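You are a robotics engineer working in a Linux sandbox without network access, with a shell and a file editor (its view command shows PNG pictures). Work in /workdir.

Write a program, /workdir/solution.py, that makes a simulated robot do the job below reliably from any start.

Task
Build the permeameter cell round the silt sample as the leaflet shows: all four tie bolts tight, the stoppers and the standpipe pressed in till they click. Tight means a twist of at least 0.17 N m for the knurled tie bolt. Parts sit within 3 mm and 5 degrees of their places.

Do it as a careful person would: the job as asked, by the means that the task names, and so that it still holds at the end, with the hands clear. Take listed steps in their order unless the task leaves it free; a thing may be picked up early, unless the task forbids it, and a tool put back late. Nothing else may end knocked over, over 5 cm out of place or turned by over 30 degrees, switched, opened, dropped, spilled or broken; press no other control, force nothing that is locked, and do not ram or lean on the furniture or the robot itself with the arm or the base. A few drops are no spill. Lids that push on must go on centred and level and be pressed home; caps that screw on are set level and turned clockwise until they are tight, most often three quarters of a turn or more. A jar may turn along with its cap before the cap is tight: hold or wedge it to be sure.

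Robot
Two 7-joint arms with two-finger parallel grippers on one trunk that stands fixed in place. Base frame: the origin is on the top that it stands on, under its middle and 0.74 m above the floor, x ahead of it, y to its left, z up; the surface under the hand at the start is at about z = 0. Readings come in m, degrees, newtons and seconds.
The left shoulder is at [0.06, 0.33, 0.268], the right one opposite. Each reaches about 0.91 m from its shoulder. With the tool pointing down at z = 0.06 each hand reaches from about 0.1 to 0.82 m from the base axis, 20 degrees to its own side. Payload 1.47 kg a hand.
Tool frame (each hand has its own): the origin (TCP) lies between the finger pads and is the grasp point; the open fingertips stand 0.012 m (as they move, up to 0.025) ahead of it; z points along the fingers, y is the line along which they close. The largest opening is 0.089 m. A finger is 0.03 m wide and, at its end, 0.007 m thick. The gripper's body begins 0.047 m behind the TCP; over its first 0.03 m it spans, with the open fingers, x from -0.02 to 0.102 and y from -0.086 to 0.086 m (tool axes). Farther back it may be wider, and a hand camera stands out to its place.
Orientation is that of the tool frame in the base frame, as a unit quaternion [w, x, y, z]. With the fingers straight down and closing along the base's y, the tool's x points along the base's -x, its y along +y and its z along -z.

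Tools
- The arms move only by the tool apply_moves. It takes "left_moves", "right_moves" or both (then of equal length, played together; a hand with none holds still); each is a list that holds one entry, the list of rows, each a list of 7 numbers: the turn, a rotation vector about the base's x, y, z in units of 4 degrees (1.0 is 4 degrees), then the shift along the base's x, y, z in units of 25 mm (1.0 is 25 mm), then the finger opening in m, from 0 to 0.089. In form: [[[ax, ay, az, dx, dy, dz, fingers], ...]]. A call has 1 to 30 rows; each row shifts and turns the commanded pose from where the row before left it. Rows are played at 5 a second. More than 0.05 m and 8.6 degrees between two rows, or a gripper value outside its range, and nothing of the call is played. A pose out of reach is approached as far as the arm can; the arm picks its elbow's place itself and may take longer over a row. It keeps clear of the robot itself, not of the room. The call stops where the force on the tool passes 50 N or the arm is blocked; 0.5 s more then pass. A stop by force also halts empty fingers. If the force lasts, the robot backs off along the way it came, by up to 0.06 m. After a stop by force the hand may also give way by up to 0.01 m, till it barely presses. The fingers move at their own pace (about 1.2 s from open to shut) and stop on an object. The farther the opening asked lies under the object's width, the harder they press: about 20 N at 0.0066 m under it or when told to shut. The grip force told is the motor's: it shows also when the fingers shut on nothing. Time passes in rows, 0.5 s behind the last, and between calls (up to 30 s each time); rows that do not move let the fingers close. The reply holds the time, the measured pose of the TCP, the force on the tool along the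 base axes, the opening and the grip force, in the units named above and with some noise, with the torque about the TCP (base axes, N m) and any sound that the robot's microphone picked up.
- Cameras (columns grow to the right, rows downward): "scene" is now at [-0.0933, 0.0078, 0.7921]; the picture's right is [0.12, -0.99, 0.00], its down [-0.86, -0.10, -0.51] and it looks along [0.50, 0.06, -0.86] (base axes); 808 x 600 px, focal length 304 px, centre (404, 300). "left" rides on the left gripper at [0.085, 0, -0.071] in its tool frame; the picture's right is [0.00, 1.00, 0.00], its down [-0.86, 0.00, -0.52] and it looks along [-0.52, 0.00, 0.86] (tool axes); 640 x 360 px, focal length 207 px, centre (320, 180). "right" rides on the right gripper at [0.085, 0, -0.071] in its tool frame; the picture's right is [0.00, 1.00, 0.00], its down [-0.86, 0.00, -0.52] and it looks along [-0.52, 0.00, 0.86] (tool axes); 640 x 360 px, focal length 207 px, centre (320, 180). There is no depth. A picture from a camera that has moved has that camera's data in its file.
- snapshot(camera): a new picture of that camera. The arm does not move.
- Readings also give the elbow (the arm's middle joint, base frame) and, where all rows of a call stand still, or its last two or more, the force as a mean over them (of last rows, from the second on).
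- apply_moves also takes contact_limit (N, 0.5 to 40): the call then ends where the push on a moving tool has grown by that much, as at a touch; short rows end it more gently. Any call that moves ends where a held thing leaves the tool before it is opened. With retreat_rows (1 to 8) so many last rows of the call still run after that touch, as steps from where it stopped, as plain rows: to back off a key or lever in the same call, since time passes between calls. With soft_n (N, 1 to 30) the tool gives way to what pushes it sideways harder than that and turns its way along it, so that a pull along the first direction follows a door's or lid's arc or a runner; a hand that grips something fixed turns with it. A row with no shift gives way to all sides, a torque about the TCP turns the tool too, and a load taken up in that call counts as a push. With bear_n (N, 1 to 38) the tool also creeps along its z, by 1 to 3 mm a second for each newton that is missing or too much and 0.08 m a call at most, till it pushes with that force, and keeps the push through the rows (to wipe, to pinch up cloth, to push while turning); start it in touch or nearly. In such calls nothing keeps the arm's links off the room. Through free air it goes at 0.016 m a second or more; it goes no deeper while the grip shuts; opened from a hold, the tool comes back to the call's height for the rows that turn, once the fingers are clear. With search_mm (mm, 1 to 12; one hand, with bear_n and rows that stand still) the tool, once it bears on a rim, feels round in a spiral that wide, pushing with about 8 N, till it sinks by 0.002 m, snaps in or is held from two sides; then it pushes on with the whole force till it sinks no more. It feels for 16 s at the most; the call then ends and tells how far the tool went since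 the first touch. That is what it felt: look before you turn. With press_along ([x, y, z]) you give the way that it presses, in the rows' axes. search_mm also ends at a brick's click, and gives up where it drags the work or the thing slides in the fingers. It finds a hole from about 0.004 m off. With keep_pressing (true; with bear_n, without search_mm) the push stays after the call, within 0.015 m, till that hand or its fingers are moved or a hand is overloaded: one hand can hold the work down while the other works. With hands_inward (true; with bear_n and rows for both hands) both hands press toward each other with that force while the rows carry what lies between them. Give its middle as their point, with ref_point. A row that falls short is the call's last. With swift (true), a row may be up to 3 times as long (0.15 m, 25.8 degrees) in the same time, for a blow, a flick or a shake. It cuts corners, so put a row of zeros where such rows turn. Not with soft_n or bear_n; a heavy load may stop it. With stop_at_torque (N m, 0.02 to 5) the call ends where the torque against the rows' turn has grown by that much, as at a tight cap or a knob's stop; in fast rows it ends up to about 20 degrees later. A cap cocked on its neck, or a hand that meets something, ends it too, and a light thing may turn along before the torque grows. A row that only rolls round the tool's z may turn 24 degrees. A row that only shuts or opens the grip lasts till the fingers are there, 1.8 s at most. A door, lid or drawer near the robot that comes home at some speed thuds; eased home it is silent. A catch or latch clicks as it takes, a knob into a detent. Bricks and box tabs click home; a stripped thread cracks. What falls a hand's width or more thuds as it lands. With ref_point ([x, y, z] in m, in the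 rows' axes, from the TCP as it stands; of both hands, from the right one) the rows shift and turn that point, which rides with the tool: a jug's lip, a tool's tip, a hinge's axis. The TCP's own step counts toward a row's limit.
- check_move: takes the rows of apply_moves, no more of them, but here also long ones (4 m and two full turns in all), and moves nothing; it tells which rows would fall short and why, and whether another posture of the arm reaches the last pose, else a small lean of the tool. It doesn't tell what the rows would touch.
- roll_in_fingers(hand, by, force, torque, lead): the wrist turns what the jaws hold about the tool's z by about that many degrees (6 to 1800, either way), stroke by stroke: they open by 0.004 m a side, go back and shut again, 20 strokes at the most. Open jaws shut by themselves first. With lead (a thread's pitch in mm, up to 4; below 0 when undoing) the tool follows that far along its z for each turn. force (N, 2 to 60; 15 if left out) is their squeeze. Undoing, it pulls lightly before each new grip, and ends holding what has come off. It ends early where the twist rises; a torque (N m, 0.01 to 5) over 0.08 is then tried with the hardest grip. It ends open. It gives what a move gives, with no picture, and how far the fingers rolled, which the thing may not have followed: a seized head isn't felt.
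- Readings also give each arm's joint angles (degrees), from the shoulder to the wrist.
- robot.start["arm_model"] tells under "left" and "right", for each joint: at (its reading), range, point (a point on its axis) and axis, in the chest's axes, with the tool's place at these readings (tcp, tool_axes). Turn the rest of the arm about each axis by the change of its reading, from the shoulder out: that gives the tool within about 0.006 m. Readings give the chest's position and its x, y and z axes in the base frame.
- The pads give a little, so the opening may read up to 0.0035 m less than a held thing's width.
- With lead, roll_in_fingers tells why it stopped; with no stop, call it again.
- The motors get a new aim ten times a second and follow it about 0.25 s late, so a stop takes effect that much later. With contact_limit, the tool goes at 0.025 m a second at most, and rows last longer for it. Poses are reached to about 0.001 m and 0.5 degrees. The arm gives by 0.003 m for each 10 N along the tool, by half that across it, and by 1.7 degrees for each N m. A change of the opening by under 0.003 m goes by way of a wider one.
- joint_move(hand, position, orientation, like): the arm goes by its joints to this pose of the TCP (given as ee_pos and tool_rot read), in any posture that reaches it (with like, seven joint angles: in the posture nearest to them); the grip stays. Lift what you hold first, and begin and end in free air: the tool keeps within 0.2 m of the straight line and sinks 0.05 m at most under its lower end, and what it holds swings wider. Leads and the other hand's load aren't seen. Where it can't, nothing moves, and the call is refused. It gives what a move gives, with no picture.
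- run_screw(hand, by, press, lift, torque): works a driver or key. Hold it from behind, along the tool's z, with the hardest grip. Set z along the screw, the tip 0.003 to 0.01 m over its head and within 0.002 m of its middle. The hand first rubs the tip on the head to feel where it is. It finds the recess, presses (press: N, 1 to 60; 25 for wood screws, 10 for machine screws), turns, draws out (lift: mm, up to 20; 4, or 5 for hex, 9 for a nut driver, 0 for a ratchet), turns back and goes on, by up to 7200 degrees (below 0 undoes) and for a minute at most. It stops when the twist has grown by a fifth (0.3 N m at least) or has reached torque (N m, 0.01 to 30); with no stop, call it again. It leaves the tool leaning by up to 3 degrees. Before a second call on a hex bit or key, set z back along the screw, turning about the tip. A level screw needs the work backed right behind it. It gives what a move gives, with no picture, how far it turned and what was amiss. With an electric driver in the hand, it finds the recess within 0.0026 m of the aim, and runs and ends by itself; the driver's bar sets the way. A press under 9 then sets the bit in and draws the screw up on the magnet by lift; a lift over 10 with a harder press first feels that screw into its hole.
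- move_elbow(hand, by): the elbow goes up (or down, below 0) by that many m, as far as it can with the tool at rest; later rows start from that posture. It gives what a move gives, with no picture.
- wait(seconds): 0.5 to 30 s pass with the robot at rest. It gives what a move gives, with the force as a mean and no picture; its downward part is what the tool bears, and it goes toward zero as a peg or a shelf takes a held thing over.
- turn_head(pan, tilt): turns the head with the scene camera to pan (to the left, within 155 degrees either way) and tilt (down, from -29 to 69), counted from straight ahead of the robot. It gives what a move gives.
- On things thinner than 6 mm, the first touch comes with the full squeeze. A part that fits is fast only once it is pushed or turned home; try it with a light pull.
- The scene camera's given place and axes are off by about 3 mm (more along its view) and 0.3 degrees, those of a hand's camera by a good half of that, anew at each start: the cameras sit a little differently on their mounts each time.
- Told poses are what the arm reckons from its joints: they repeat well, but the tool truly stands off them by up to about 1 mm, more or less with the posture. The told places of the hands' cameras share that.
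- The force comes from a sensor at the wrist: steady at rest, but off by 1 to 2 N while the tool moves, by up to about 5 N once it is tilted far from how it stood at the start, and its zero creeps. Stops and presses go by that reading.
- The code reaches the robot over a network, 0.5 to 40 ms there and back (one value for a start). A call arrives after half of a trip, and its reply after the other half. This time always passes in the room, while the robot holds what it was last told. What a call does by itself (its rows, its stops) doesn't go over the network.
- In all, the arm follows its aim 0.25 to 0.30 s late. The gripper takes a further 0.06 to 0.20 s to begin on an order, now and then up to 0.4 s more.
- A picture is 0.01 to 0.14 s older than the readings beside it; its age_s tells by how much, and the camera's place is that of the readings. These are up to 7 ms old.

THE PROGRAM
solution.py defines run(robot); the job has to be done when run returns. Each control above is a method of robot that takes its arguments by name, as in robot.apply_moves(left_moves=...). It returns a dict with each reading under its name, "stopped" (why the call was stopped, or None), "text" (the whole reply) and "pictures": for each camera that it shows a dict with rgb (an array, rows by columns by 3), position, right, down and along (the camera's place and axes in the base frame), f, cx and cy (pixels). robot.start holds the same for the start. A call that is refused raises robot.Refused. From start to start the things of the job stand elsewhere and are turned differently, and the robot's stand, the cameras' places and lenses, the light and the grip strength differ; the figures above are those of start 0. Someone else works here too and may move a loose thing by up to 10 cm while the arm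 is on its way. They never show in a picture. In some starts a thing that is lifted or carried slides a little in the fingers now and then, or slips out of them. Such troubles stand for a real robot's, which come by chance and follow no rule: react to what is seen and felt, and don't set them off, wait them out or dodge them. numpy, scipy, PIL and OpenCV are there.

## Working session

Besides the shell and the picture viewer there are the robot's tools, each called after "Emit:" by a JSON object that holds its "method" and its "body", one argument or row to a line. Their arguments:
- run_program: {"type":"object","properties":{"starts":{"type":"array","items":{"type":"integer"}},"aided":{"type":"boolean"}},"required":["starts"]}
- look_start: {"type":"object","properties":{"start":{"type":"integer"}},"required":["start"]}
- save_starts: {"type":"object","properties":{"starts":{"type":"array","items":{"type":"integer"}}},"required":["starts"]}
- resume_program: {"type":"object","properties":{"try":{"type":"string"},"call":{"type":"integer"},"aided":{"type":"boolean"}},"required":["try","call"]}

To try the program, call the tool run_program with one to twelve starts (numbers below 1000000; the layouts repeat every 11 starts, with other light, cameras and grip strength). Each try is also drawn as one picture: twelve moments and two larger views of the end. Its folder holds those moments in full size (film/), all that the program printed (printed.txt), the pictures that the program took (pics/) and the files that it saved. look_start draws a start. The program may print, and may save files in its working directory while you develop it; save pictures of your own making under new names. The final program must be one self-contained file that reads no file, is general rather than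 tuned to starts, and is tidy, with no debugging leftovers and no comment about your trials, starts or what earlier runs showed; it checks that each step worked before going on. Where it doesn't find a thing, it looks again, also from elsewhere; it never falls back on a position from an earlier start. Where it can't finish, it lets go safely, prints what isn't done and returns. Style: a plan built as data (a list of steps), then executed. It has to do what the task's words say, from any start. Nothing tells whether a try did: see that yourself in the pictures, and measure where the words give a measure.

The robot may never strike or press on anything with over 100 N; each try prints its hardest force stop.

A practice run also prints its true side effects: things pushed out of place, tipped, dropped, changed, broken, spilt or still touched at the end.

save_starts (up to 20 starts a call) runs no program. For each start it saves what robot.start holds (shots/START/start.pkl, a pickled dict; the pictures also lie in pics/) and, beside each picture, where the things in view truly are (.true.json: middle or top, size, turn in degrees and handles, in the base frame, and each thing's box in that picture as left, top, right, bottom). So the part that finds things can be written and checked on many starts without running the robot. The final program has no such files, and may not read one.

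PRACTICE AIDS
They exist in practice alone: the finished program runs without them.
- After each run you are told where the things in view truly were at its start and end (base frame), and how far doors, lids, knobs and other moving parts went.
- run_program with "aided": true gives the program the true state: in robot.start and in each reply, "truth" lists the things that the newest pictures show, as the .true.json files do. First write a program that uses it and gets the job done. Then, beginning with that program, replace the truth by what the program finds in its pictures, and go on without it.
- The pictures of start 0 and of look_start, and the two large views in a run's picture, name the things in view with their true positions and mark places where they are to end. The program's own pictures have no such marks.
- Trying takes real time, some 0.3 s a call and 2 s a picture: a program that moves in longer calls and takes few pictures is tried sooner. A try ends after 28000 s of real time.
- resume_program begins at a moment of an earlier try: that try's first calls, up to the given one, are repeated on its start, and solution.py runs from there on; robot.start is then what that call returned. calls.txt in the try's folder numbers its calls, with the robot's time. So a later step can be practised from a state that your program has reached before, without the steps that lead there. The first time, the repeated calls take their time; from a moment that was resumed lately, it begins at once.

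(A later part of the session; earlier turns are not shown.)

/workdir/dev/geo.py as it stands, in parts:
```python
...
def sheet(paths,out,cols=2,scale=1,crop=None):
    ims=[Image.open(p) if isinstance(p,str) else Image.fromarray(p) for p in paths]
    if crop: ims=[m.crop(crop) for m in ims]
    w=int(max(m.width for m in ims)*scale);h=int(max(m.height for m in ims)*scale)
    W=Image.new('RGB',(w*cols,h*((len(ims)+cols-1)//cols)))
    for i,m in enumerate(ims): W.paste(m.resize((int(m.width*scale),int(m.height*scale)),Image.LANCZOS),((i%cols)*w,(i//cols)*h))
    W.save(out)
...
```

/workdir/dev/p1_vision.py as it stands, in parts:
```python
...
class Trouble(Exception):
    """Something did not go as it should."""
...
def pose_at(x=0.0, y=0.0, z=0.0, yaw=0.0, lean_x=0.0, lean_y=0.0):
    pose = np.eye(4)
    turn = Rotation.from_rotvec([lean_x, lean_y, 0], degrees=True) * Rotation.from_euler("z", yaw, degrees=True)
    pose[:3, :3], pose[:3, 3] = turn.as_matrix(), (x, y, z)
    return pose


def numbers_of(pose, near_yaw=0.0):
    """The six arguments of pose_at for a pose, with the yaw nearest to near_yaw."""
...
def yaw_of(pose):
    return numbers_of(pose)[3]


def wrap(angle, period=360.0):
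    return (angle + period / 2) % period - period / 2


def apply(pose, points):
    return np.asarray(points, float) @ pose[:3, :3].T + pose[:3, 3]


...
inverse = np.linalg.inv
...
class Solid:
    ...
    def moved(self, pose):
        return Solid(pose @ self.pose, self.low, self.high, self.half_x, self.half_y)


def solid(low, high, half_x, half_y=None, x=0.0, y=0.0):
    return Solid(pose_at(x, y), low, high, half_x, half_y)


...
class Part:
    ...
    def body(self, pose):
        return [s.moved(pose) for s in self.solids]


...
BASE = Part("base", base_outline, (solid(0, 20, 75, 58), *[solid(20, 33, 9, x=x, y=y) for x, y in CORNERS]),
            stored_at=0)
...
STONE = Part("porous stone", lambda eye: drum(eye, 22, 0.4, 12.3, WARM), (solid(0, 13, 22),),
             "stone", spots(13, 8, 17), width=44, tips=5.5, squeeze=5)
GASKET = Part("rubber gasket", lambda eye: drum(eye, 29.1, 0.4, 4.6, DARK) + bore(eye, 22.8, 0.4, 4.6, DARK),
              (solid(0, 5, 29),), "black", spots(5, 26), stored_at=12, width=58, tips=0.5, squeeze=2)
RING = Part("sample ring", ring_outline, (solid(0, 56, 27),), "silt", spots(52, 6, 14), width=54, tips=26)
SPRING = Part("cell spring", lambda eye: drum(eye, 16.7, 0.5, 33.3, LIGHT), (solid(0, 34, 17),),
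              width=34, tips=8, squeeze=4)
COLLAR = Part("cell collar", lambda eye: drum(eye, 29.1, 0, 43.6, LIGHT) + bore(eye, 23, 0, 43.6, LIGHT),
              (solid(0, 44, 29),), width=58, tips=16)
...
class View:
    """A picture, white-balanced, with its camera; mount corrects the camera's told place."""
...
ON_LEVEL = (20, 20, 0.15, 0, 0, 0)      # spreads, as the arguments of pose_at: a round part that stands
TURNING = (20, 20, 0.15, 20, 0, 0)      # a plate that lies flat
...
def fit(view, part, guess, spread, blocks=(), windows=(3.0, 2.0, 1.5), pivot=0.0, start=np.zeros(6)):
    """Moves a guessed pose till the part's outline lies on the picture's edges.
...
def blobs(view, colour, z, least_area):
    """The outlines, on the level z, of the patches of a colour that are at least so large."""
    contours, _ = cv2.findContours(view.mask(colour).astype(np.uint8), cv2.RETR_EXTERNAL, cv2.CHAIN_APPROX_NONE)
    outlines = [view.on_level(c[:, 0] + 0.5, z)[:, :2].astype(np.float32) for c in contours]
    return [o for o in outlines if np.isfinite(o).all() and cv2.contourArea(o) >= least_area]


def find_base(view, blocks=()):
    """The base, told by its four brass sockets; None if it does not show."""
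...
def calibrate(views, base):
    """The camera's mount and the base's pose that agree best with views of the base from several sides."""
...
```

View /tmp/s1.png

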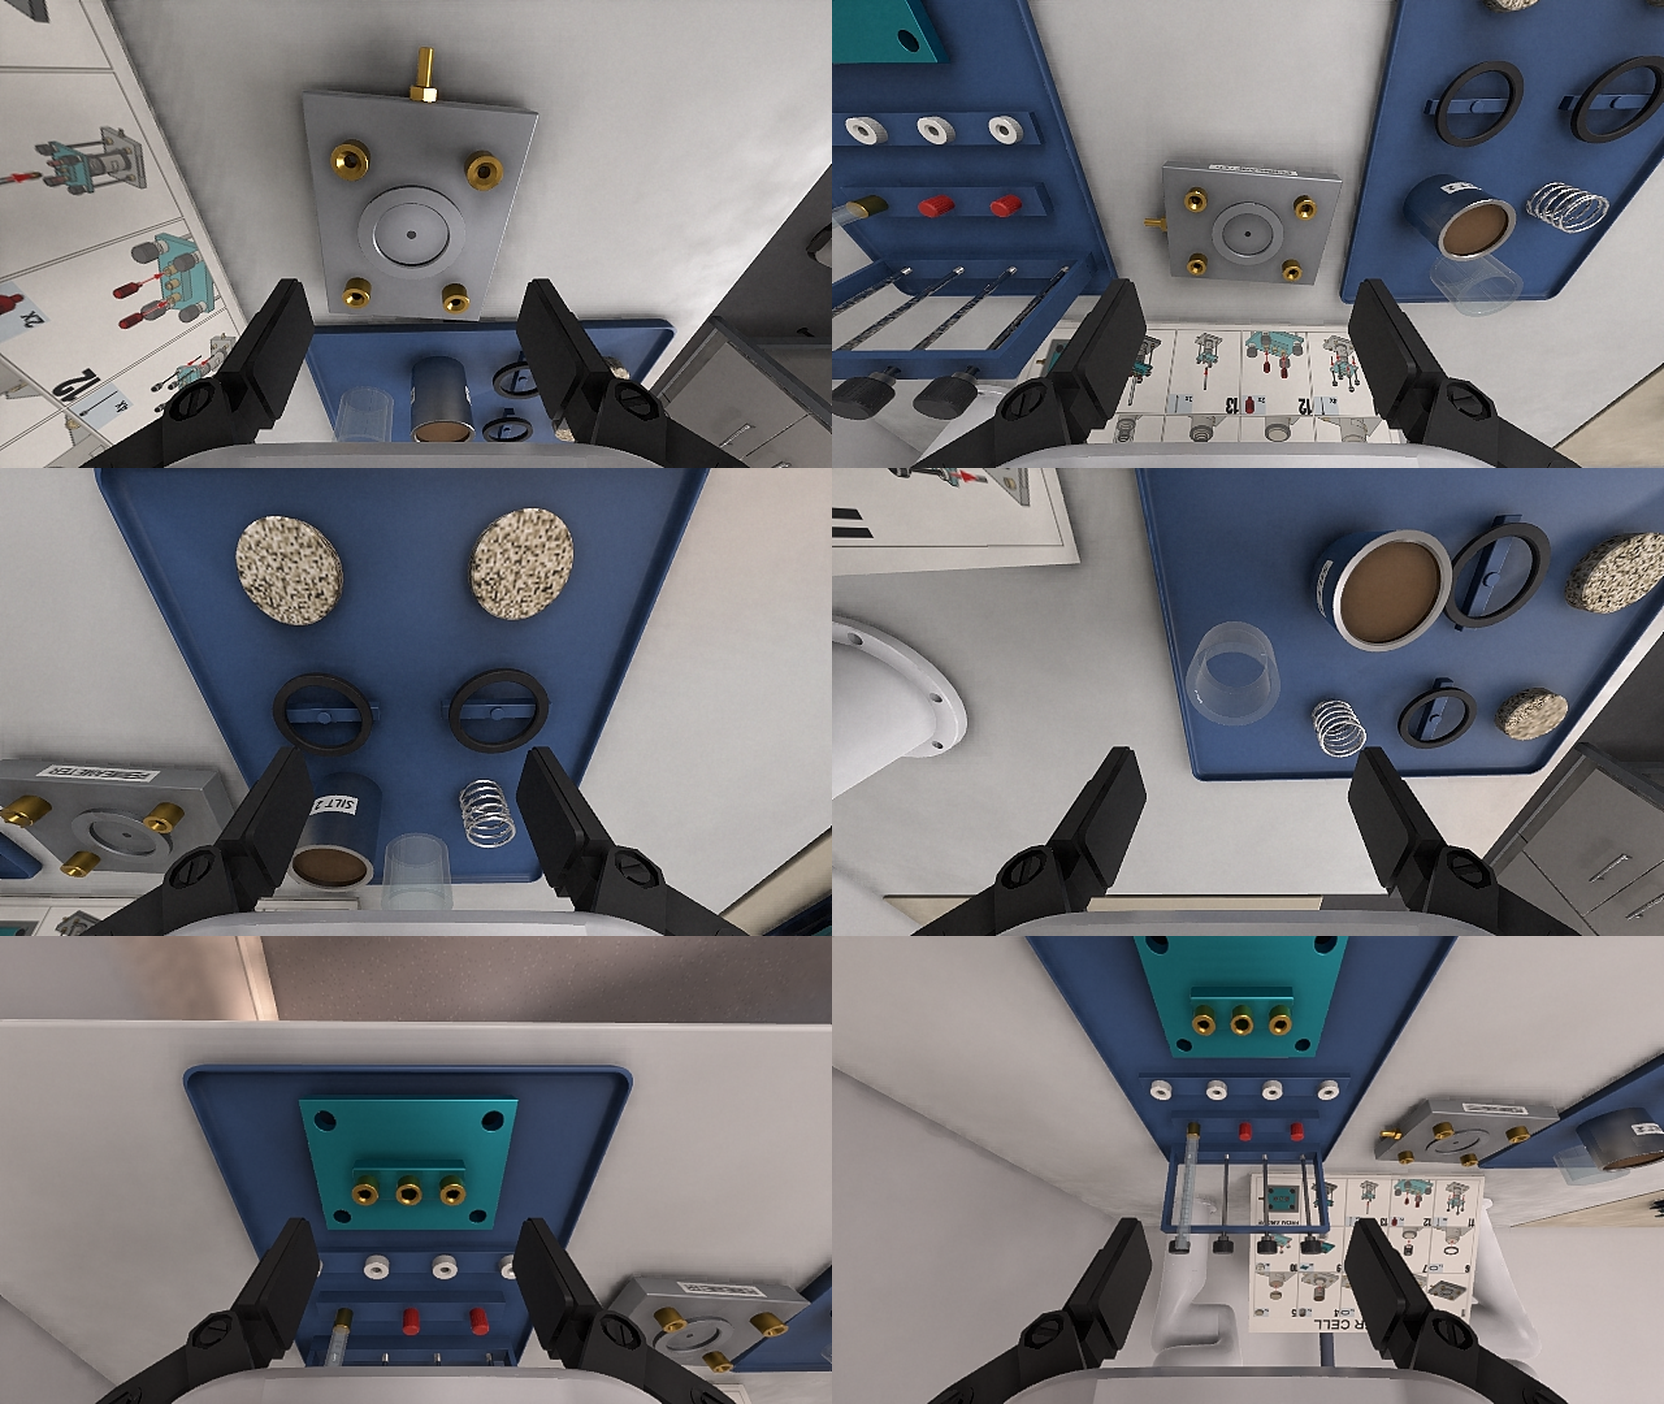

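```bash
cd /workdir/dev; python -c "
import geo
geo.sheet(['../runs/003_start0/pics/%03d_left.png'%i for i in (6,8,11,13,15,17)],'/tmp/s2.png',cols=2,scale=1.5)
"; cat ../runs/003_start0/calls.txt | head -30; tail -5 ../runs/006_start4/calls.txt | cut -c1-600
```

```text
1 1.0 s apply_moves
2 4.0 s apply_moves
3 7.0 s apply_moves
4 9.3 s apply_moves
5 9.3 s snapshot
6 10.7 s apply_moves
7 10.7 s snapshot
8 12.1 s apply_moves
9 12.1 s snapshot
10 13.3 s apply_moves
11 13.3 s snapshot
12 14.2 s apply_moves
13 14.3 s snapshot
14 15.8 s apply_moves
15 15.8 s snapshot
16 17.9 s apply_moves
17 20.5 s apply_moves
18 20.5 s snapshot
19 21.7 s apply_moves
20 21.7 s snapshot
21 23.7 s apply_moves
22 23.7 s snapshot
23 24.9 s apply_moves
24 24.9 s snapshot
25 26.5 s apply_moves
26 28.6 s apply_moves
27 28.6 s snapshot
28 30.1 s apply_moves
29 30.1 s snapshot
30 32.1 s apply_moves
65 82.1 s apply_moves
66 83.1 s apply_moves
67 84.0 s apply_moves
68 85.0 s apply_moves
69 86.0 s apply_moves
```

View /tmp/s2.png

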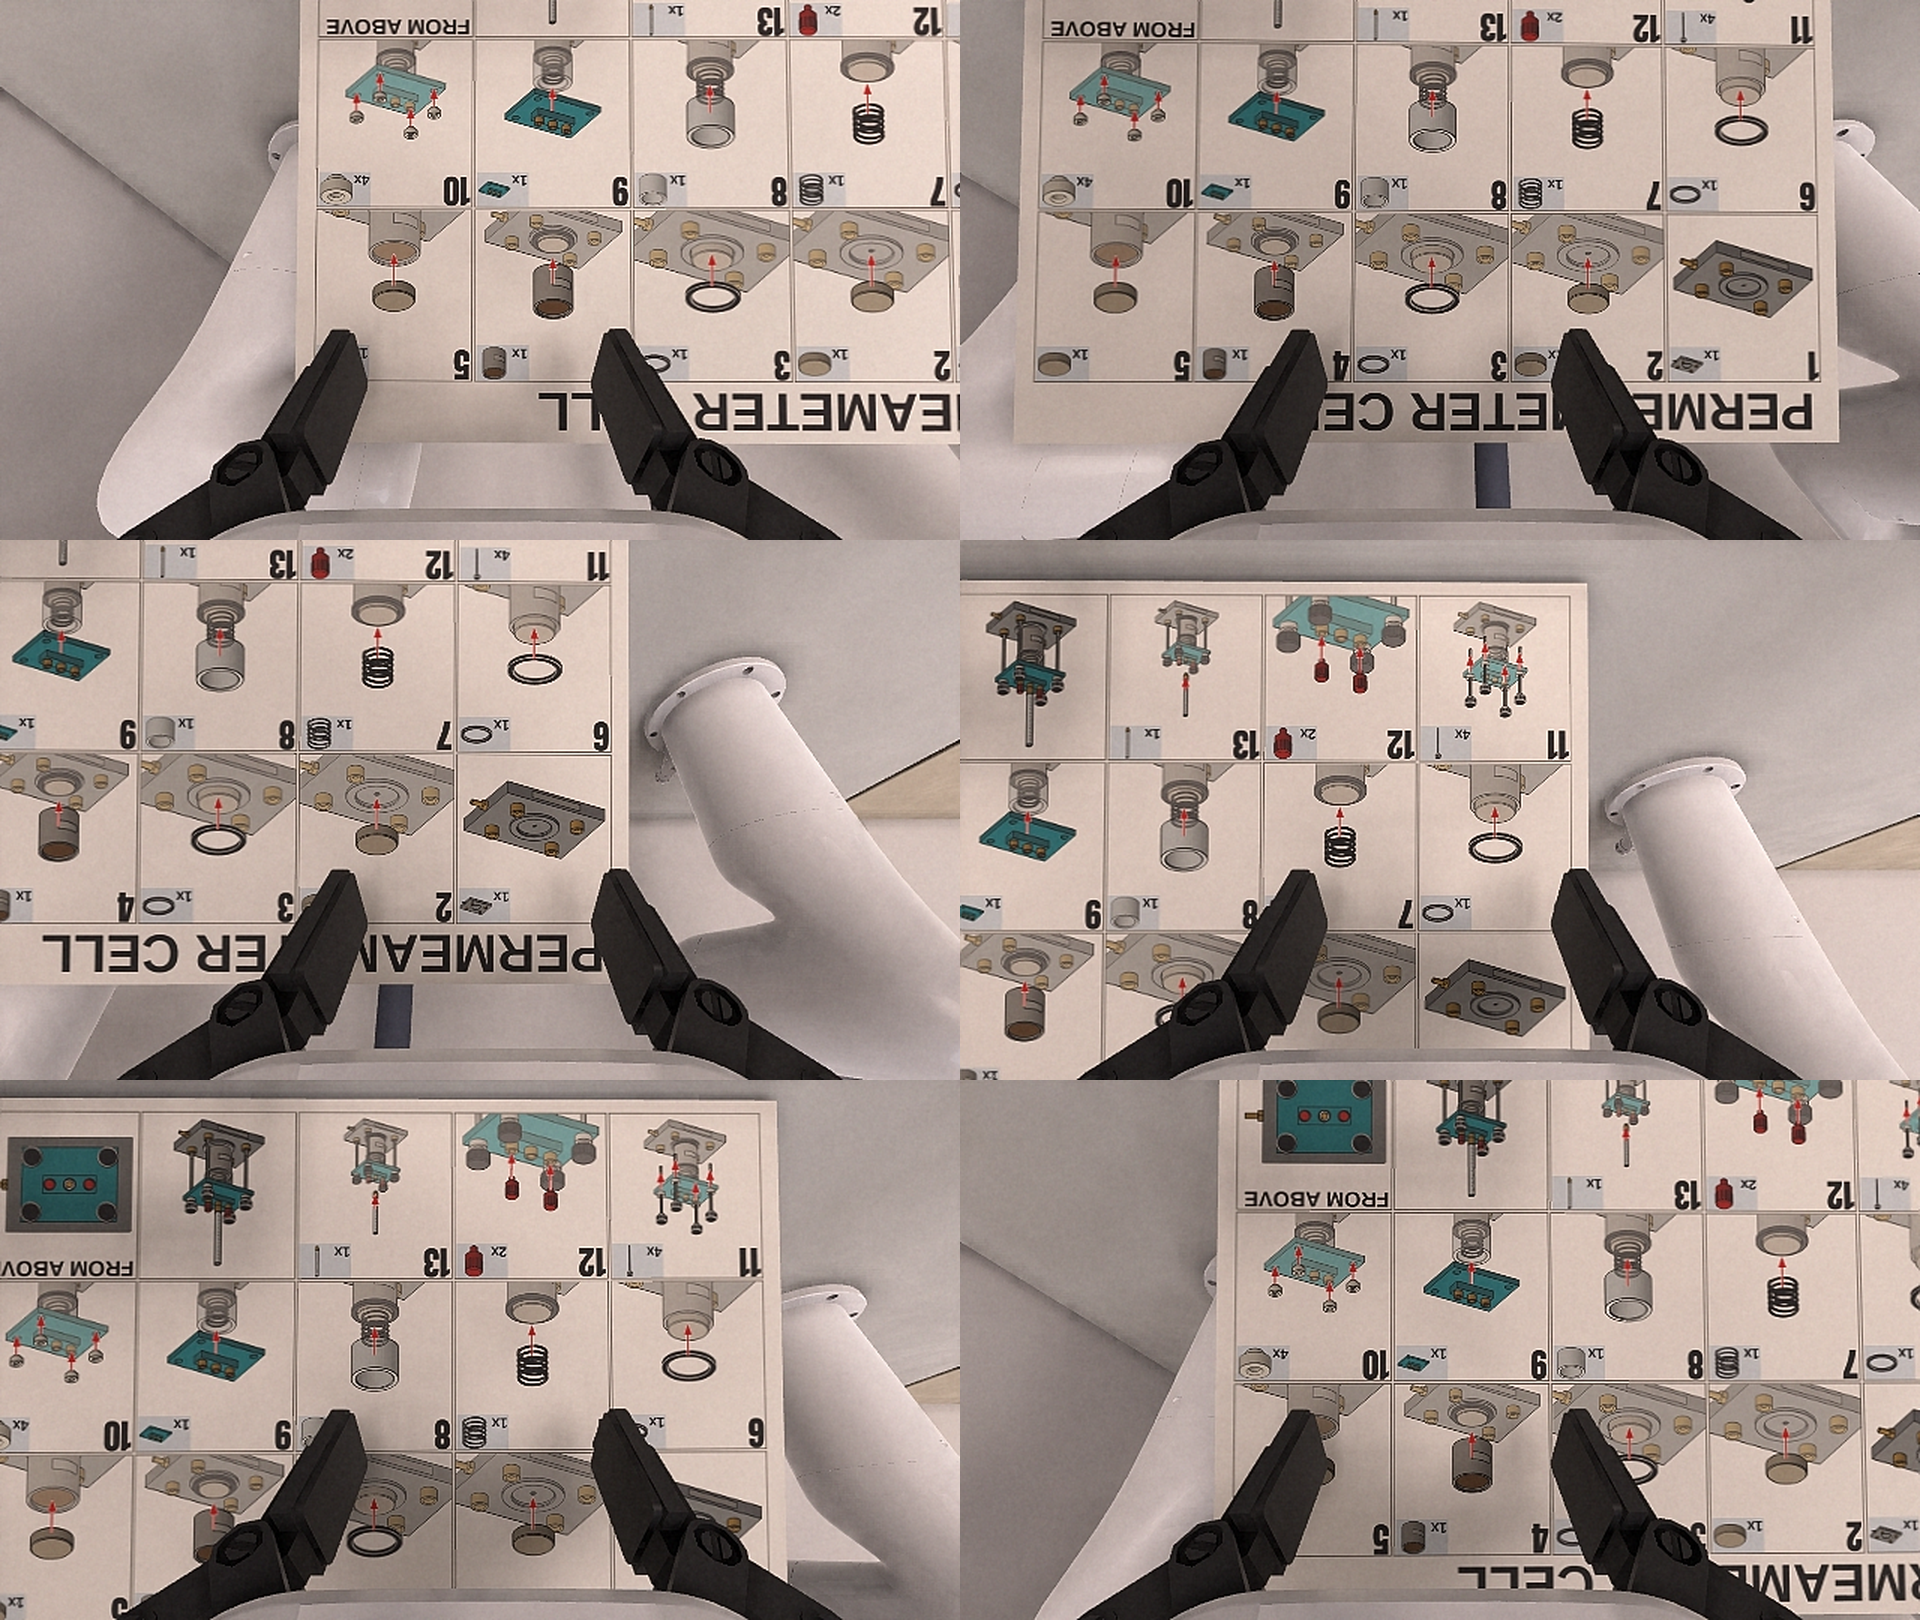

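```bash
cd /workdir/dev; cat > t_tray.py <<'EOF'
import pickle,json
from p1_vision import *
np.set_printoptions(precision=0,suppress=True,linewidth=160)
for s in range(11):
    d=pickle.load(open(f'../shots/{s}/start.pkl','rb')); T=json.load(open(f'../shots/{s}/pics/000_scene.true.json'))['things']
    print(s,'hands',np.array(d['left_ee_pos'])*1000,np.array(d['right_ee_pos'])*1000,'base',T[0]['centre'],T[0]['yaw'],'chest',d['chest position'], 'f',[round(d['pictures'][c]['f']) for c in ('scene','left','right')], (np.array(d['pictures']['left']['position'])-d['left_ee_pos'])*1000, d['pictures']['left']['along'])
    for c in ('scene',):
        v=View(d['pictures'][c])
        for o in blobs(v,'blue',4,15000):
            r=cv2.minAreaRect(o); print('    ',c,np.array(r[0]),np.array(r[1]),round(r[2]),round(cv2.contourArea(o)))
print(d.keys())
print(d['text'][:1500] if 'text' in d else '')
EOF
python t_tray.py
```

```text
0 hands [397. 238. 314.] [ 433. -330.  313.] base [0.477, -0.078, 0.017] 107.0 chest [0.0, 0.0002, 0.2679] f [304, 207, 207] [-85.  -0.  70.] [ 1.  0. -1.]
     scene [ 463. -335.] [240. 322.] 85 67580
     scene [475. 188.] [265. 324.] 90 60601
     scene [ 2998. -1456.] [169. 371.] 41 26620
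1 hands [413. 286. 295.] [ 376. -111.  340.] base [0.515, -0.032, 0.017] 64.0 chest [-0.0, -0.0001, 0.2682] f [316, 207, 207] [-85.   0.  70.] [ 1. -0. -1.]
     scene [472. 267.] [286. 326.] 88 63637
     scene [ 475. -309.] [241. 328.] 88 70618
     scene [ 3059. -1452.] [182. 355.] 56 36179
     scene [ 3511. -3527.] [ 95. 284.] 45 17107
2 hands [414. 263. 343.] [386. -66. 343.] base [0.511, -0.05, 0.017] 60.0 chest [0.0001, 0.0001, 0.2679] f [317, 207, 207] [-85.  -0.  70.] [ 1.  0. -1.]
     scene [ 476. -346.] [242. 328.] 84 70365
     scene [479. 297.] [294. 328.] 84 63572
     scene [ 3141. -1530.] [253. 539.] 72 56943
3 hands [412. 476. 297.] [462.  -8. 379.] base [0.468, 0.097, 0.017] 86.0 chest [-0.0001, -0.0, 0.268] f [312, 207, 207] [-85.   0.  70.] [ 1. -0. -1.]
     scene [ 470. -202.] [241. 327.] 87 66210
     scene [470. 372.] [299. 332.] 90 63685
     scene [ 3006. -1346.] [197. 412.] 51 41289
     scene [ 3501. -1184.] [ 93. 421.] 71 19786
4 hands [349. 177. 373.] [ 368. -133.  390.] base [0.405, -0.064, 0.017] 85.0 chest [-0.0001, -0.0001, 0.268] f [304, 207, 207] [-85.   0.  70.] [ 1. -0. -1.]
     scene [488. 212.] [278. 333.] 90 64789
     scene [ 475. -299.] [330. 244.] 1 77508
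     scene [ 3040. -1461.] [168. 365.] 59 37549
     scene [ 3564. -1328.] [ 96. 400.] 71 18372
     scene [ 3461. -3515.] [ 85. 337.] 46 21336
5 hands [372. 389. 320.] [ 550. -330.  320.] base [0.473, 0.179, 0.017] 102.0 chest [0.0002, 0.0001, 0.2678] f [394, 207, 207] [-85.   0.  70.] [ 1. -0. -1.]
     scene [457. -88.] [329. 244.] 0 40728
     scene [464. 445.] [330. 311.] 1 66997
6 hands [394. 417. 317.] [459. -54. 354.] base [0.492, 0.056, 0.017] 57.0 chest [-0.0, -0.0001, 0.268] f [356, 207, 207] [-85.   0.  70.] [ 1.  0. -1.]
     scene [ 465. -221.] [241. 324.] 89 75773
     scene [459. 404.] [306. 325.] 86 64323
     scene [ 3000. -1308.] [214. 469.] 70 51866
7 hands [320. 227. 377.] [387. -63. 328.] base [0.428, -0.027, 0.017] 72.0 chest [-0.0, -0.0, 0.2679] f [308, 207, 207] [-85.   0.  70.] [ 1.  0. -1.]
     scene [ 461. -329.] [243. 328.] 86 69978
     scene [468. 280.] [295. 329.] 86 64845
     scene [ 2990. -1449.] [172. 377.] 44 33721
     scene [ 3468. -1308.] [ 97. 399.] 71 18191
8 hands [406. 221. 297.] [386. -69. 359.] base [0.453, -0.074, 0.017] 71.0 chest [-0.0001, -0.0001, 0.268] f [325, 207, 207] [-85.  -0.  70.] [ 1.  0. -1.]
     scene [477. 297.] [295. 334.] 88 66382
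     scene [ 471. -352.] [331. 244.] 1 78675
     scene [ 3055. -1469.] [195. 412.] 57 41754
     scene [ 3419. -3485.] [ 89. 265.] 45 16444
9 hands [352. 172. 385.] [ 550. -330.  357.] base [0.415, -0.042, 0.017] 72.0 chest [0.0001, -0.0001, 0.2681] f [303, 207, 207] [-85.  -0.  70.] [ 1. -0. -1.]
     scene [ 465. -315.] [327. 241.] 3 75898
     scene [464. 230.] [328. 275.] 0 62778
     scene [ 3539. -1307.] [100. 404.] 69 21157
10 hands [401. 427. 340.] [390. -42. 303.] base [0.444, 0.059, 0.017] 83.0 chest [-0.0, 0.0, 0.268] f [368, 207, 207] [-85.   0.  70.] [ 1. -0. -1.]
     scene [452. 347.] [248. 330.] 90 56931
dict_keys(['stopped', 'text', 'time_s', 'left_ee_pos', 'left_tool_rot', 'left_force', 'left_wrist_torque', 'left_gripper_width', 'left_gripper_force', 'left_joint angles', 'left_elbow', 'right_ee_pos', 'right_tool_rot', 'right_force', 'right_wrist_torque', 'right_gripper_width', 'right_gripper_force', 'right_joint angles', 'right_elbow', 'chest position', 'chest axes', 'head pan, tilt', 'pictures', 'arm_model'])
time_s: 0.0
left_ee_pos: [0.401, 0.4272, 0.3399]
left_tool_rot: [0.0, 0.001, 1.0, 0.0]
left_force: [0.0, 0.0, 0.0]
left_wrist_torque: [0.0, 0.0, 0.0]
left_gripper_width: 0.0889
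left_gripper_force: 0.0
left_joint angles: [-62.8, -31.2, 35.0, 121.3, 17.4, 85.3, 146.6]
left_elbow: [0.0341, 0.214, 0.541]
right_ee_pos: [0.3896, -0.0417, 0.3031]
right_tool_rot: [0.0, 0.0, 1.0, 0.0]
right_force: [0.0, 0.0, 0.0]
right_wrist_torque: [0.0, 0.0, 0.0]
right_gripper_width: 0.0889
right_gripper_force: 0.0
right_joint angles: [37.2, -8.1, 3.8, 113.3, 0.5, 74.7, -139.2]
right_elbow: [0.0661, -0.321, 0.5649]
chest position: [-0.0, 0.0, 0.268]
chest axes: [[1.0, -0.0002, 0.0], [0.0002, 1.0, 0.0], [0.0, 0.0, 1.0]]
head pan, tilt: [10.8, 56.5]
```

```bash
cd /workdir/dev; python - <<'EOF'
import pickle,json,numpy as np
for s in range(11):
    d=pickle.load(open(f'../shots/{s}/start.pkl','rb'))
    print(s,d['left_joint angles'],d['left_elbow'],'|',d['right_joint angles'],d['right_elbow'])
m=d['arm_model']
for h in m:
    print(h, type(m[h]))
    print(json.dumps(m[h])[:1600] if not isinstance(m[h],str) else m[h])
L=pickle.load(open('../runs/004_start4/log.pkl','rb'))
from p1_vision import *
for l in L[6:]:
    h=l['cam']; q=l['read'][h+'_tool_rot']; R=Rotation.from_quat([*q[1:],q[0]]).as_matrix()@np.diag([-1,1,-1]); P=np.eye(4);P[:3,:3]=R
    print(h,l['read'][h+'_ee_pos'],np.round(numbers_of(P)[3:]),l['read'][h+'_joint angles'],l['read'][h+'_elbow'])
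EOF
```

```text
0 [48.9, -28.9, -26.3, 126.9, -12.7, 79.6, -152.2] [0.0112, 0.4209, 0.547] | [66.9, -37.2, -49.9, 121.7, -27.6, 85.0, -153.9] [0.0379, -0.4838, 0.5221]
1 [56.0, -32.5, -38.6, 128.4, -20.0, 78.8, -153.9] [0.0189, 0.4499, 0.5369] | [56.1, -19.3, -17.6, 117.0, -5.8, 81.5, -139.8] [0.045, -0.3802, 0.5612]
2 [70.2, -35.2, -43.0, 119.4, -23.2, 88.1, -146.2] [0.047, 0.4719, 0.529] | [38.2, -11.5, 0.7, 110.3, 0.1, 81.0, -141.2] [0.054, -0.334, 0.566]
3 [-43.3, -19.9, 17.7, 124.4, 6.2, 74.8, 151.8] [0.033, 0.2819, 0.561] | [27.6, 9.0, 12.6, 81.4, -2.0, 89.9, -139.9] [0.14, -0.2749, 0.5491]
4 [51.2, -30.0, -16.5, 119.6, -8.2, 89.4, -143.2] [0.007, 0.42, 0.5469] | [57.2, -21.8, -18.8, 110.4, -6.9, 90.3, -140.4] [0.0399, -0.3921, 0.559]
5 [51.8, -48.2, -41.2, 128.8, -29.4, 91.1, -159.1] [-0.0318, 0.5019, 0.4931] | [102.7, -25.4, -86.7, 98.3, -25.6, 83.8, -160.7] [0.1379, -0.4389, 0.5338]
6 [-42.8, -28.7, 22.1, 127.1, 10.6, 79.9, 154.9] [0.001, 0.249, 0.548] | [29.4, 1.6, 5.3, 94.4, -0.2, 83.9, -145.2] [0.11, -0.2961, 0.5589]
7 [46.6, -39.4, -15.5, 124.7, -9.8, 93.7, -146.1] [-0.0309, 0.4459, 0.527] | [59.7, -11.8, -18.2, 112.4, -3.8, 78.9, -137.4] [0.0681, -0.348, 0.565]
8 [51.1, -25.9, -27.7, 127.4, -12.1, 76.2, -151.1] [0.025, 0.412, 0.5521] | [37.1, -11.6, 1.4, 107.7, 0.3, 83.8, -141.4] [0.0531, -0.333, 0.566]
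9 [48.8, -28.3, -14.5, 116.7, -6.8, 90.8, -144.1] [0.008, 0.4088, 0.5499] | [108.3, -36.9, -79.8, 90.5, -36.5, 95.6, -153.2] [0.162, -0.4741, 0.5081]
10 [-62.8, -31.2, 35.0, 121.3, 17.4, 85.3, 146.6] [0.0341, 0.214, 0.541] | [37.2, -8.1, 3.8, 113.3, 0.5, 74.7, -139.2] [0.0661, -0.321, 0.5649]
left <class 'dict'>
{"at": [-62.78, -31.16, 35.0, 121.25, 17.37, 85.32, 146.58], "range": [[-175.0, 175.0], [-116.0, 118.0], [-175.0, 175.0], [-3.0, 181.0], [-175.0, 175.0], [-95.0, 178.0], [-175.0, 175.0]], "point": [[0.06, 0.33, 0.0], [0.06, 0.33, 0.0], [-0.0094, 0.1952, 0.2508], [0.0343, 0.2141, 0.273], [0.3373, 0.3856, 0.3188], [0.3373, 0.3856, 0.3188], [0.4008, 0.4273, 0.2218]], "axis": [[0.0, 0.0, -1.0], [-0.8892, 0.4574, 0.0], [0.2367, 0.4601, -0.8557], [-0.5039, 0.8112, 0.2968], [-0.833, -0.5472, 0.0816], [-0.5491, 0.8357, -0.0007], [-0.0004, 0.0006, 1.0]], "slides": [false, false, false, false, false, false, false], "tcp": [0.4009, 0.4272, 0.072], "tool_axes": [[-1.0, 0.002, -0.0004], [0.002, 1.0, -0.0006], [0.0004, -0.0006, -1.0]]}
right <class 'dict'>
{"at": [37.17, -8.06, 3.75, 113.34, 0.54, 74.73, -139.25], "range": [[-175.0, 175.0], [-116.0, 118.0], [-175.0, 175.0], [-3.0, 181.0], [-175.0, 175.0], [-95.0, 178.0], [-175.0, 175.0]], "point": [[0.06, -0.33, 0.0], [0.06, -0.33, 0.0], [0.0273, -0.3548, 0.2901], [0.0665, -0.3207, 0.2975], [0.3318, -0.0912, 0.2819], [0.3318, -0.0912, 0.2819], [0.3894, -0.0417, 0.1849]], "axis": [[0.0, 0.0, 1.0], [-0.6042, 0.7969, 0.0], [-0.1117, -0.0847, 0.9901], [-0.6545, 0.756, -0.0092], [0.7309, 0.6295, -0.2638], [-0.6526, 0.7577, -0.0001], [-0.0002, -0.0003, -1.0]], "slides": [false, false, false, false, false, false, false], "tcp": [0.3894, -0.0417, 0.0351], "tool_axes": [[-1.0, 0.0002, 0.0002], [0.0002, 1.0, -0.0003], [-0.0002, -0.0003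, -1.0]]}
right [0.4085, -0.0742, 0.0949] [-180.    0.    0.] [30.6, 5.0, 5.6, 135.2, -0.5, 39.9, 36.6] [0.1241, -0.2859, 0.5551]
right [0.4083, -0.0722, 0.0946] [-135.   -0.    0.] [28.1, 5.3, 8.4, 134.9, -1.1, 40.0, -7.4] [0.1262, -0.2859, 0.555]
right [0.4059, -0.0714, 0.0946] [-90.  -0.   0.] [25.6, 5.1, 11.2, 135.3, -1.7, 39.8, -51.7] [0.125, -0.2869, 0.555]
right [0.4037, -0.0719, 0.0952] [-45.   0.  -0.] [23.1, 4.6, 13.8, 135.9, -1.9, 39.6, -96.5] [0.1229, -0.2889, 0.5561]
right [0.3868, -0.0745, 0.1209] [-0. -0. -0.] [22.5, -1.3, 15.5, 137.6, 0.5, 43.5, -142.2] [0.095, -0.2999, 0.5619]
right [0.449, -0.0747, 0.1649] [180.   0.   0.] [21.2, 3.5, 12.2, 123.7, -0.8, 52.9, 34.1] [0.1212, -0.2952, 0.5571]
right [0.4173, -0.0879, 0.1222] [135.  -0.   0.] [22.5, 1.7, 11.7, 133.9, -0.5, 44.5, 79.8] [0.1109, -0.297, 0.5589]
right [0.4046, -0.0931, 0.1222] [90. -0.  0.] [22.7, -0.7, 11.8, 136.7, 0.1, 44.0, 124.4] [0.1002, -0.3018, 0.562]
right [0.5871, -0.3015, 0.0783] [180.  -0.  -0.] [15.0, 22.7, -12.7, 114.1, 7.0, 43.8, -1.7] [0.2179, -0.3, 0.519]
right [0.5177, -0.3009, 0.0786] [180.  -0.  -0.] [16.9, 11.6, -13.3, 130.3, 4.2, 38.4, 0.7] [0.168, -0.31, 0.545]
right [0.4327, -0.3019, 0.1066] [180.  -0.  -0.] [17.6, -6.9, -13.4, 146.6, -2.6, 40.1, 6.4] [0.0779, -0.3372, 0.5651]
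right [0.3733, -0.301, 0.1237] [180.  -0.  -0.] [18.4, -21.8, -13.6, 156.6, -7.2, 44.7, 10.9] [0.006, -0.3608, 0.559]
right [0.3602, -0.3086, 0.1237] [-90.   0.   0.] [31.6, -27.3, -29.0, 158.5, -17.6, 47.2, -72.0] [-0.0059, -0.401, 0.5491]
right [0.4299, -0.3184, 0.1241] [-90.   0.   0.] [36.2, -11.8, -34.5, 146.0, -9.6, 44.2, -80.5] [0.063, -0.364, 0.564]
right [0.55, -0.3241, 0.0952] [-90.   0.   0.] [35.3, 17.6, -35.8, 122.2, 14.7, 44.4, -99.5] [0.1829, -0.2799, 0.534]
right [0.549, -0.3966, 0.0731] [90. 35. -0.] [16.5, 34.6, -43.6, 109.4, 57.1, 75.7, 34.3] [0.2599, -0.309, 0.488]
right [0.3993, -0.406, 0.0973] [90. 35. -0.] [27.5, 5.4, -57.8, 139.1, 38.7, 64.1, 33.9] [0.1299, -0.344, 0.557]
left [0.5862, 0.1893, 0.2206] [-180.   -0.   -0.] [13.9, 14.5, 1.1, 99.9, -0.1, 65.5, 15.3] [0.1801, 0.2989, 0.5381]
left [0.583, 0.1892, 0.0854] [-180.   -0.   -0.] [13.9, 23.7, 1.2, 110.5, -0.4, 45.7, 15.5] [0.2211, 0.2891, 0.5152]
left [0.5289, 0.1297, 0.1023] [-180.   -0.   -0.] [19.8, 16.7, 3.5, 117.8, -1.1, 45.4, 24.2] [0.1859, 0.2819, 0.534]
left [0.6258, 0.1889, 0.0825] [-180.    0.   30.] [11.3, 64.4, 0.6, 40.7, 5.3, 104.5, 11.6] [0.3409, 0.273, 0.347]
left [0.5868, 0.189, 0.1827] [180.   0.  35.] [11.0, 55.3, 1.4, 41.6, 6.3, 117.3, 13.4] [0.326, 0.2769, 0.3919]
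left [0.4188, 0.19, 0.2396] [-180.   -0.    0.] [17.3, -16.5, 3.6, 131.9, 1.3, 64.7, 20.3] [0.028, 0.337, 0.564]
left [0.4008, 0.1714, 0.2396] [90.  0. -0.] [29.7, -18.6, -4.2, 133.8, -1.7, 64.6, -63.2] [0.0239, 0.355, 0.562]
left [0.4008, 0.2378, 0.2395] [-90.  -0.  -0.] [-0.1, -23.9, 13.4, 137.7, 6.1, 65.6, 99.7] [-0.0121, 0.3179, 0.5568]
left [0.4602, 0.3583, 0.1367] [-90. -35.  -0.] [-12.3, 3.4, -8.0, 131.8, 37.3, 63.7, 47.2] [0.126, 0.352, 0.557]
```

```bash
cd /workdir/dev; cat > p2_arm.py <<'EOF'


# ---------------------------------------------------------------- the arms

WIDE_OPEN = 89.0
CAMERA_AT, CAMERA_ALONG = np.array([-85.0, 0, 71]), np.array([0.518, 0, -0.855])     # in the hand's frame


def tips_ahead(opening):
    """How far the fingertips stand ahead of the TCP."""
    return np.sqrt(55 ** 2 - (opening / 2 - 9) ** 2) - 30


def hand_shell(opening):
    """Points on the undersides and flanks of the fingers, the gripper and its camera."""
    tip, pad = -tips_ahead(opening), opening / 2
    knuckle = 52 + 0.39 * opening
    levels = [(tip, 15, pad, pad + 7), (tip + 10, 15, pad, pad + 13), (tip + 38, 15, pad, pad + 20),
              (tip + 54, 18, pad, pad + 35), (55, 20, 0, knuckle), (47, 24, 0, 52), (100, 32, 0, 52)]
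    points = [(x, sign * y, z) for z, half, inner, outer in levels for sign in (1, -1)
              for x in np.linspace(-half, half, 7) for y in np.linspace(inner, outer, 2 + int((outer - inner) / 8))]
    return np.array(points + [(x, y, 60) for x in range(-110, -20, 10) for y in (-18, -6, 6, 18)])


def fingers(opening):
    """The fingers as solids that hide things from the hand's camera."""
    tip = -tips_ahead(opening)
    return [solid(tip + low, 60, 16, thick / 2 + 0.6, y=sign * (opening + thick) / 2)
            for sign in (1, -1) for low, thick in ((-1, 7), (9, 14), (40, 36))] + [solid(45, 80, 26, 55)]


def raised(numbers, by):
    return numbers + [0, 0, by, 0, 0, 0]


class Arm:
    """One arm: its commanded pose as six numbers, its latest readings and its camera."""

    def __init__(self, robot, side):
        self.robot, self.side, self.reply = robot, side, robot.start
        self.mount, self.opening = np.zeros(6), WIDE_OPEN
        self.aim = numbers_of(self.pose)
        wrist = robot.start["arm_model"][side]
        middle = self.aim[3] - wrist["at"][-1] * wrist["axis"][-1][2]
        self.home_yaw = middle + wrap(180 - middle)     # camera on the far side, wrist in mid range

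    def reading(self, name):
        return np.array(self.reply[f"{self.side}_{name}"], float)

    @property
    def pose(self):
        pose = pose_at(*1000 * self.reading("ee_pos"))
        pose[:3, :3] = Rotation.from_quat(np.roll(self.reading("tool_rot"), -1)).as_matrix() * [-1, 1, -1]
        return pose

    @property
    def height(self):
        return 1000 * self.reading("ee_pos")[2]

    @property
    def width(self):
        return 1000 * float(self.reading("gripper_width"))

    def numbers(self, pose):
        return numbers_of(pose, self.home_yaw)

    def rows_to(self, goal, pace):
        change = goal - self.aim
        turn = abs(change[3]) + np.hypot(*change[4:])
        count = int(max(1, np.ceil(np.linalg.norm(change[:3]) / pace), np.ceil(turn / 8)))
        way = [pose_at(*(self.aim + change * k / count)) for k in range(count + 1)]
        self.aim = np.array(goal, float)
        return [[*Rotation.from_matrix(b[:3, :3] @ a[:3, :3].T).as_rotvec(degrees=True) / 4,
                 *(b[:3, 3] - a[:3, 3]) / 25, self.opening / 1000] for a, b in zip(way, way[1:])]

    def play(self, rows, still=0, **options):
        rows = np.array(rows + still * [[0, 0, 0, 0, 0, 0, self.opening / 1000]], float).tolist()
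        for first in range(0, len(rows), 30):
            self.reply = self.robot.apply_moves(**{f"{self.side}_moves": [rows[first:first + 30]]}, **options)
            if self.reply["stopped"]:
                break
        return self.reply["stopped"]

    def take_stock(self, trust=1.0):
        """Brings the commanded pose up to date with the measured one; returns how far they differed."""
        off = numbers_of(self.pose, self.aim[3]) - self.aim
        self.aim += off * np.where(abs(off) > 1.2, 1.0, trust)
        return np.linalg.norm(off[:3])

    def move(self, *goals, pace=40.0, still=0):
        """Goes through free air by way of the goals."""
        stopped = self.play([row for goal in goals for row in self.rows_to(goal, pace)], still)
        if self.take_stock(1.0 if stopped else 0.4) > 12 or stopped:
            raise Trouble(f"the {self.side} hand did not arrive ({stopped or 'out of reach'})")

    def feel(self, goal, limit, pace=5.0):
        """Goes toward the goal till something pushes back; returns whether something did."""
        stopped = self.play(self.rows_to(goal, pace), contact_limit=limit)
        if stopped:
            self.take_stock()
        return bool(stopped)

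    def bear(self, force, rows=4, **options):
        """Pushes along the fingers with a force."""
        self.play([], rows, bear_n=force, **options)
        self.take_stock()

    def set_opening(self, opening):
        self.opening = float(np.clip(opening, 0, WIDE_OPEN))
        self.play([], 1)

    def view(self):
        picture = self.robot.snapshot(camera=self.side)["pictures"][self.side]
        return View(picture, self.mount, [f.moved(self.pose) for f in fingers(self.width)])
EOF
cat > devtail.py <<'EOF'


# ================= development only =================
import pickle as _pickle, time as _time, re as _re
np.set_printoptions(precision=2, suppress=True, linewidth=200)
class Spy:
    def __init__(s, robot, first=0):
        s._r = robot; s.start = robot.start; s.Refused = robot.Refused; s.log = []; s.n = first; s.f = open('trace.txt', 'w'); s.states = {}
    def note(s, *a):
        print(*a, file=s.f); s.f.flush()
    def __getattr__(s, name):
        if name.startswith('_'): raise AttributeError(name)
        fn = getattr(s._r, name)
        def call(**kw):
            r = fn(**kw); s.n += 1
            s.log.append((s.n, name, kw, r))
            h = kw.get('hand') or ('left' if 'left_moves' in kw else 'right')
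            if name == 'snapshot': s.note(s.n, 'snap', kw['camera'], 'pic', sum(1 for l in s.log if l[1] == 'snapshot'))
            else:
                q = r[h + '_tool_rot']; P = pose_at(*1000 * np.array(r[h + '_ee_pos'])); P[:3, :3] = Rotation.from_quat(np.roll(q, -1)).as_matrix() * [-1, 1, -1]
                extra = [l for l in r['text'].split('\n') if not _re.match(r'(left_|right_|time_s|chest|head pan)', l) and l.strip()]
                s.note(s.n, 't%.0f' % r['time_s'], h[0], name[:5], len(kw[h + '_moves'][0]) if h + '_moves' in kw else '', {k: v for k, v in kw.items() if not k.endswith('moves') and k != 'hand'} or '',
                       np.round(numbers_of(P, 180), 1).tolist(), 'F', r[h + '_force'], 'Tz', r[h + '_wrist_torque'][2], 'w %.1f' % (1000 * r[h + '_gripper_width']), 'g', r[h + '_gripper_force'], '| '.join(extra)[:400])
            return r
        return call
    def dump(s):
        _pickle.dump({'start': s.start, 'log': s.log, 'states': s.states}, open('log.pkl', 'wb'))
EOF
cat > x1.py <<'EOF'

def run(robot):
    spy=Spy(robot)
    try: test(spy)
    finally: spy.dump()
def test(robot):
    R=Arm(robot,'right'); L=Arm(robot,'left'); print(R.home_yaw,L.home_yaw)
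    base=max((f for c in ('scene','left','right') if (f:=find_base(View(robot.start['pictures'][c])))),key=lambda f:f.match).pose
    def look(a,p,d,yaw):
        g=np.array([*(np.array(p)-apply(pose_at(yaw=yaw),CAMERA_AT+d*CAMERA_ALONG)),yaw,0,0]); a.move(g,still=3); return a.view()
    L.move(np.array([480,base[1,3]+330,330,L.home_yaw,0,0]))
    R.move(np.array([480,base[1,3]-250,330,R.home_yaw,0,0]))
    c=apply(base,(0,0,25))
    vs=[look(R,c,260,R.home_yaw),look(R,c,190,R.home_yaw+90),look(R,c,190,R.home_yaw-90)]
    R.mount,base=calibrate(vs,base); print(R.mount,numbers_of(base))
    T=[t for t in robot.start['truth']] if isinstance(robot.start['truth'],list) else robot.start['truth']['things']
    def where(n,k): return np.array(sorted([t['centre'] for t in T if t['name']==n],key=lambda c:c[1])[k])*1000
    # side camera
    def side():
        L.view()
    def one(part,k,seat,yaw,pyaw,up):
        p=where(part.name,k); grasp=part.tips+tips_ahead(part.width)
        R.opening=part.width+14
        top=R.aim.copy(); top[2]=190
        g=np.array([p[0],p[1],part.stored_at+grasp,yaw,0,0]); t2=g.copy(); t2[2]=190
        R.move(top,t2,raised(g,55),still=2)
        v=R.view(); f=fit(v,part,pose_at(p[0],p[1],part.stored_at),ON_LEVEL); print(part.name,'seen',numbers_of(f.pose)[:3],f.match,f.seen,'true',p)
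        g[:2]=f.pose[:2,3]
        R.move(raised(g,40)); print(' touch',R.feel(g,4))
        R.set_opening(part.width-part.squeeze); print(' width',R.width,R.reading('gripper_force'))
        held=inverse(R.pose)@f.pose; held[1,3]=0; print(' held',numbers_of(held))
        R.view()
        R.move(raised(g,25),pace=10); 
        tg=np.array([base[0,3],base[1,3],seat+grasp,pyaw,0,0]); t3=tg.copy(); t3[2]=190
        R.move(t2,t3,raised(tg,up),still=2); print(' width',R.width)
        v=R.view()
        b=fit(v,BASE,base,TURNING,part.body(R.pose@held)); print(' base',numbers_of(b.pose),b.match,b.seen)
        h=fit(v,part,R.pose@held@pose_at(yaw=-yaw_of(held)),(2,1,1,0,0,2),pivot=part.tips); print(' inhand',numbers_of(inverse(R.pose)@h.pose),h.match,h.seen)
        tg[:2]-=(pose_at(yaw=pyaw)@held)[:2,3]
        R.move(raised(tg,up-2)); print(' touch',R.feel(raised(tg,-2),3),'height over seat',R.height-tg[2],R.reading('force'))
        R.view()
        R.set_opening(part.width+10)
        R.move(raised(R.aim,50),pace=15,still=2)
        v=R.view(); f=fit(v,part,pose_at(*base[:2,3],seat),ON_LEVEL); print(' placed',numbers_of(inverse(base)@f.pose)[:3],f.match,f.seen)
    one(STONE,0,20,R.home_yaw,R.home_yaw,15)
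    one(GASKET,0,24,R.home_yaw+90,R.home_yaw,18)
    one(RING,0,29,R.home_yaw,R.home_yaw,15)
    one(STONE,1,81,R.home_yaw,R.home_yaw,15)
    one(GASKET,1,85,R.home_yaw+90,R.home_yaw,18)
    one(SPRING,0,94,R.home_yaw,R.home_yaw,10)
    one(COLLAR,0,90,R.home_yaw,R.home_yaw,48)
EOF
cat p1_vision.py p2_arm.py devtail.py x1.py > ../solution.py; cd ..; python -c "import solution"
```

```text
(no output)
```

Emit:
{"method": "run_program", "body": {
  "starts": [4],
  "aided": true
}}

```text
start 4: the program crashed; ended at 54 s after 30 calls; force stops 0; side effects: none; picture: runs/007_start4/film.png
truly, at the start (base frame, m): permeameter base middle [0.405, -0.064, 0.017], turned 85.0 degrees; porous stone middle [0.588, -0.244, 0.011], turned 91.0 degrees; rubber gasket middle [0.51, -0.246, 0.015], turned 91.0 degrees; sample ring middle [0.428, -0.248, 0.032], turned 91.0 degrees; porous stone middle [0.591, -0.348, 0.011], turned 91.0 degrees; rubber gasket middle [0.513, -0.35, 0.015], turned 91.0 degrees; cell spring middle [0.431, -0.352, 0.021], turned 91.0 degrees; cell collar middle [0.352, -0.302, 0.026], turned 91.0 degrees; cell head plate middle [0.585, 0.193, 0.023], turned 90.0 degrees; bolt bush middle [0.495, 0.112, 0.013], turned 90.0 degrees; bolt bush middle [0.495, 0.166, 0.013], turned 90.0 degrees; bolt bush middle [0.494, 0.22, 0.013], turned 90.0 degrees; bolt bush middle [0.494, 0.274, 0.013], turned 90.0 degrees; knurled tie bolt middle [0.361, 0.111, 0.078], turned 90.0 degrees; knurled tie bolt middle [0.361, 0.165, 0.078], turned 90.0 degrees; knurled tie bolt middle [0.36, 0.219, 0.078], turned 90.0 degrees
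truly, at the end (base frame, m): permeameter base middle [0.405, -0.064, 0.017], turned 85.0 degrees; porous stone middle [0.588, -0.244, 0.011], turned 91.0 degrees; rubber gasket middle [0.51, -0.246, 0.015], turned 91.0 degrees; sample ring middle [0.428, -0.248, 0.032], turned 91.0 degrees; porous stone middle [0.404, -0.075, 0.028], turned 91.0 degrees; rubber gasket middle [0.513, -0.35, 0.015], turned 91.0 degrees; cell spring middle [0.431, -0.352, 0.021], turned 91.0 degrees; cell collar middle [0.352, -0.302, 0.026], turned 91.0 degrees; cell head plate middle [0.585, 0.193, 0.023], turned 90.0 degrees; bolt bush middle [0.495, 0.112, 0.013], turned 90.0 degrees; bolt bush middle [0.495, 0.166, 0.013], turned 90.0 degrees; bolt bush middle [0.494, 0.22, 0.013], turned 90.0 degrees; bolt bush middle [0.494, 0.274, 0.013], turned 90.0 degrees; knurled tie bolt middle [0.361, 0.111, 0.078], turned 90.0 degrees; knurled tie bolt middle [0.361, 0.165, 0.078], turned 90.0 degrees; knurled tie bolt middle [0.36, 0.219, 0.078], turned 90.0 degrees
-180.00000000000003 180.0
[ 0.61  1.12  1.16  0.22 -0.01  0.  ] [403.57 -74.5    0.    85.01   0.     0.  ]
porous stone seen [ 590.66 -348.03    4.  ] 1.0 1.0 true [ 591. -348.   11.]
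 touch False
 width 44.0 15.7
 held [   0.04    0.    -28.4  -179.89   -0.34   -0.  ]
 width 44.0
 base [403.72 -74.68   0.04  84.98   0.     0.  ] 1.0 0.5098039215686274
 inhand [  0.13  -0.1  -28.92  -0.    -0.34   0.5 ] 0.7701415985214467 0.8909090909090909
 touch True height over seat 0.658443136450451 [-0.2  0.1  0.6]
 placed [-0.11  0.01 20.02] 0.9016990260644393 1.0
rubber gasket seen [ 512.82 -349.51   11.92] 0.9036269286219947 1.0 true [ 513. -350.   15.]
 touch False
 width 58.1 4.5
 held [  0.84   0.   -21.38  90.16  -0.08  -0.08]
Traceback (most recent call last):
  File "solution.py", line 621, in run
    try: test(spy)
         ~~~~^^^^^
  File "solution.py", line 663, in test
    one(GASKET,0,24,R.home_yaw+90,R.home_yaw,18)
    ~~~^^^^^^^^^^^^^^^^^^^^^^^^^^^^^^^^^^^^^^^^^
  File "solution.py", line 650, in one
    R.move(raised(g,25),pace=10);
    ~~~~~~^^^^^^^^^^^^^^^^^^^^^^
  File "solution.py", line 570, in move
    raise Trouble(f"the {self.side} hand did not arrive ({stopped or 'out of reach'})")
<run_path>.Trouble: the right hand did not arrive (stopped in row 3 (right hand): the held thing left the tool; the commanded pose is now the measured one)
```

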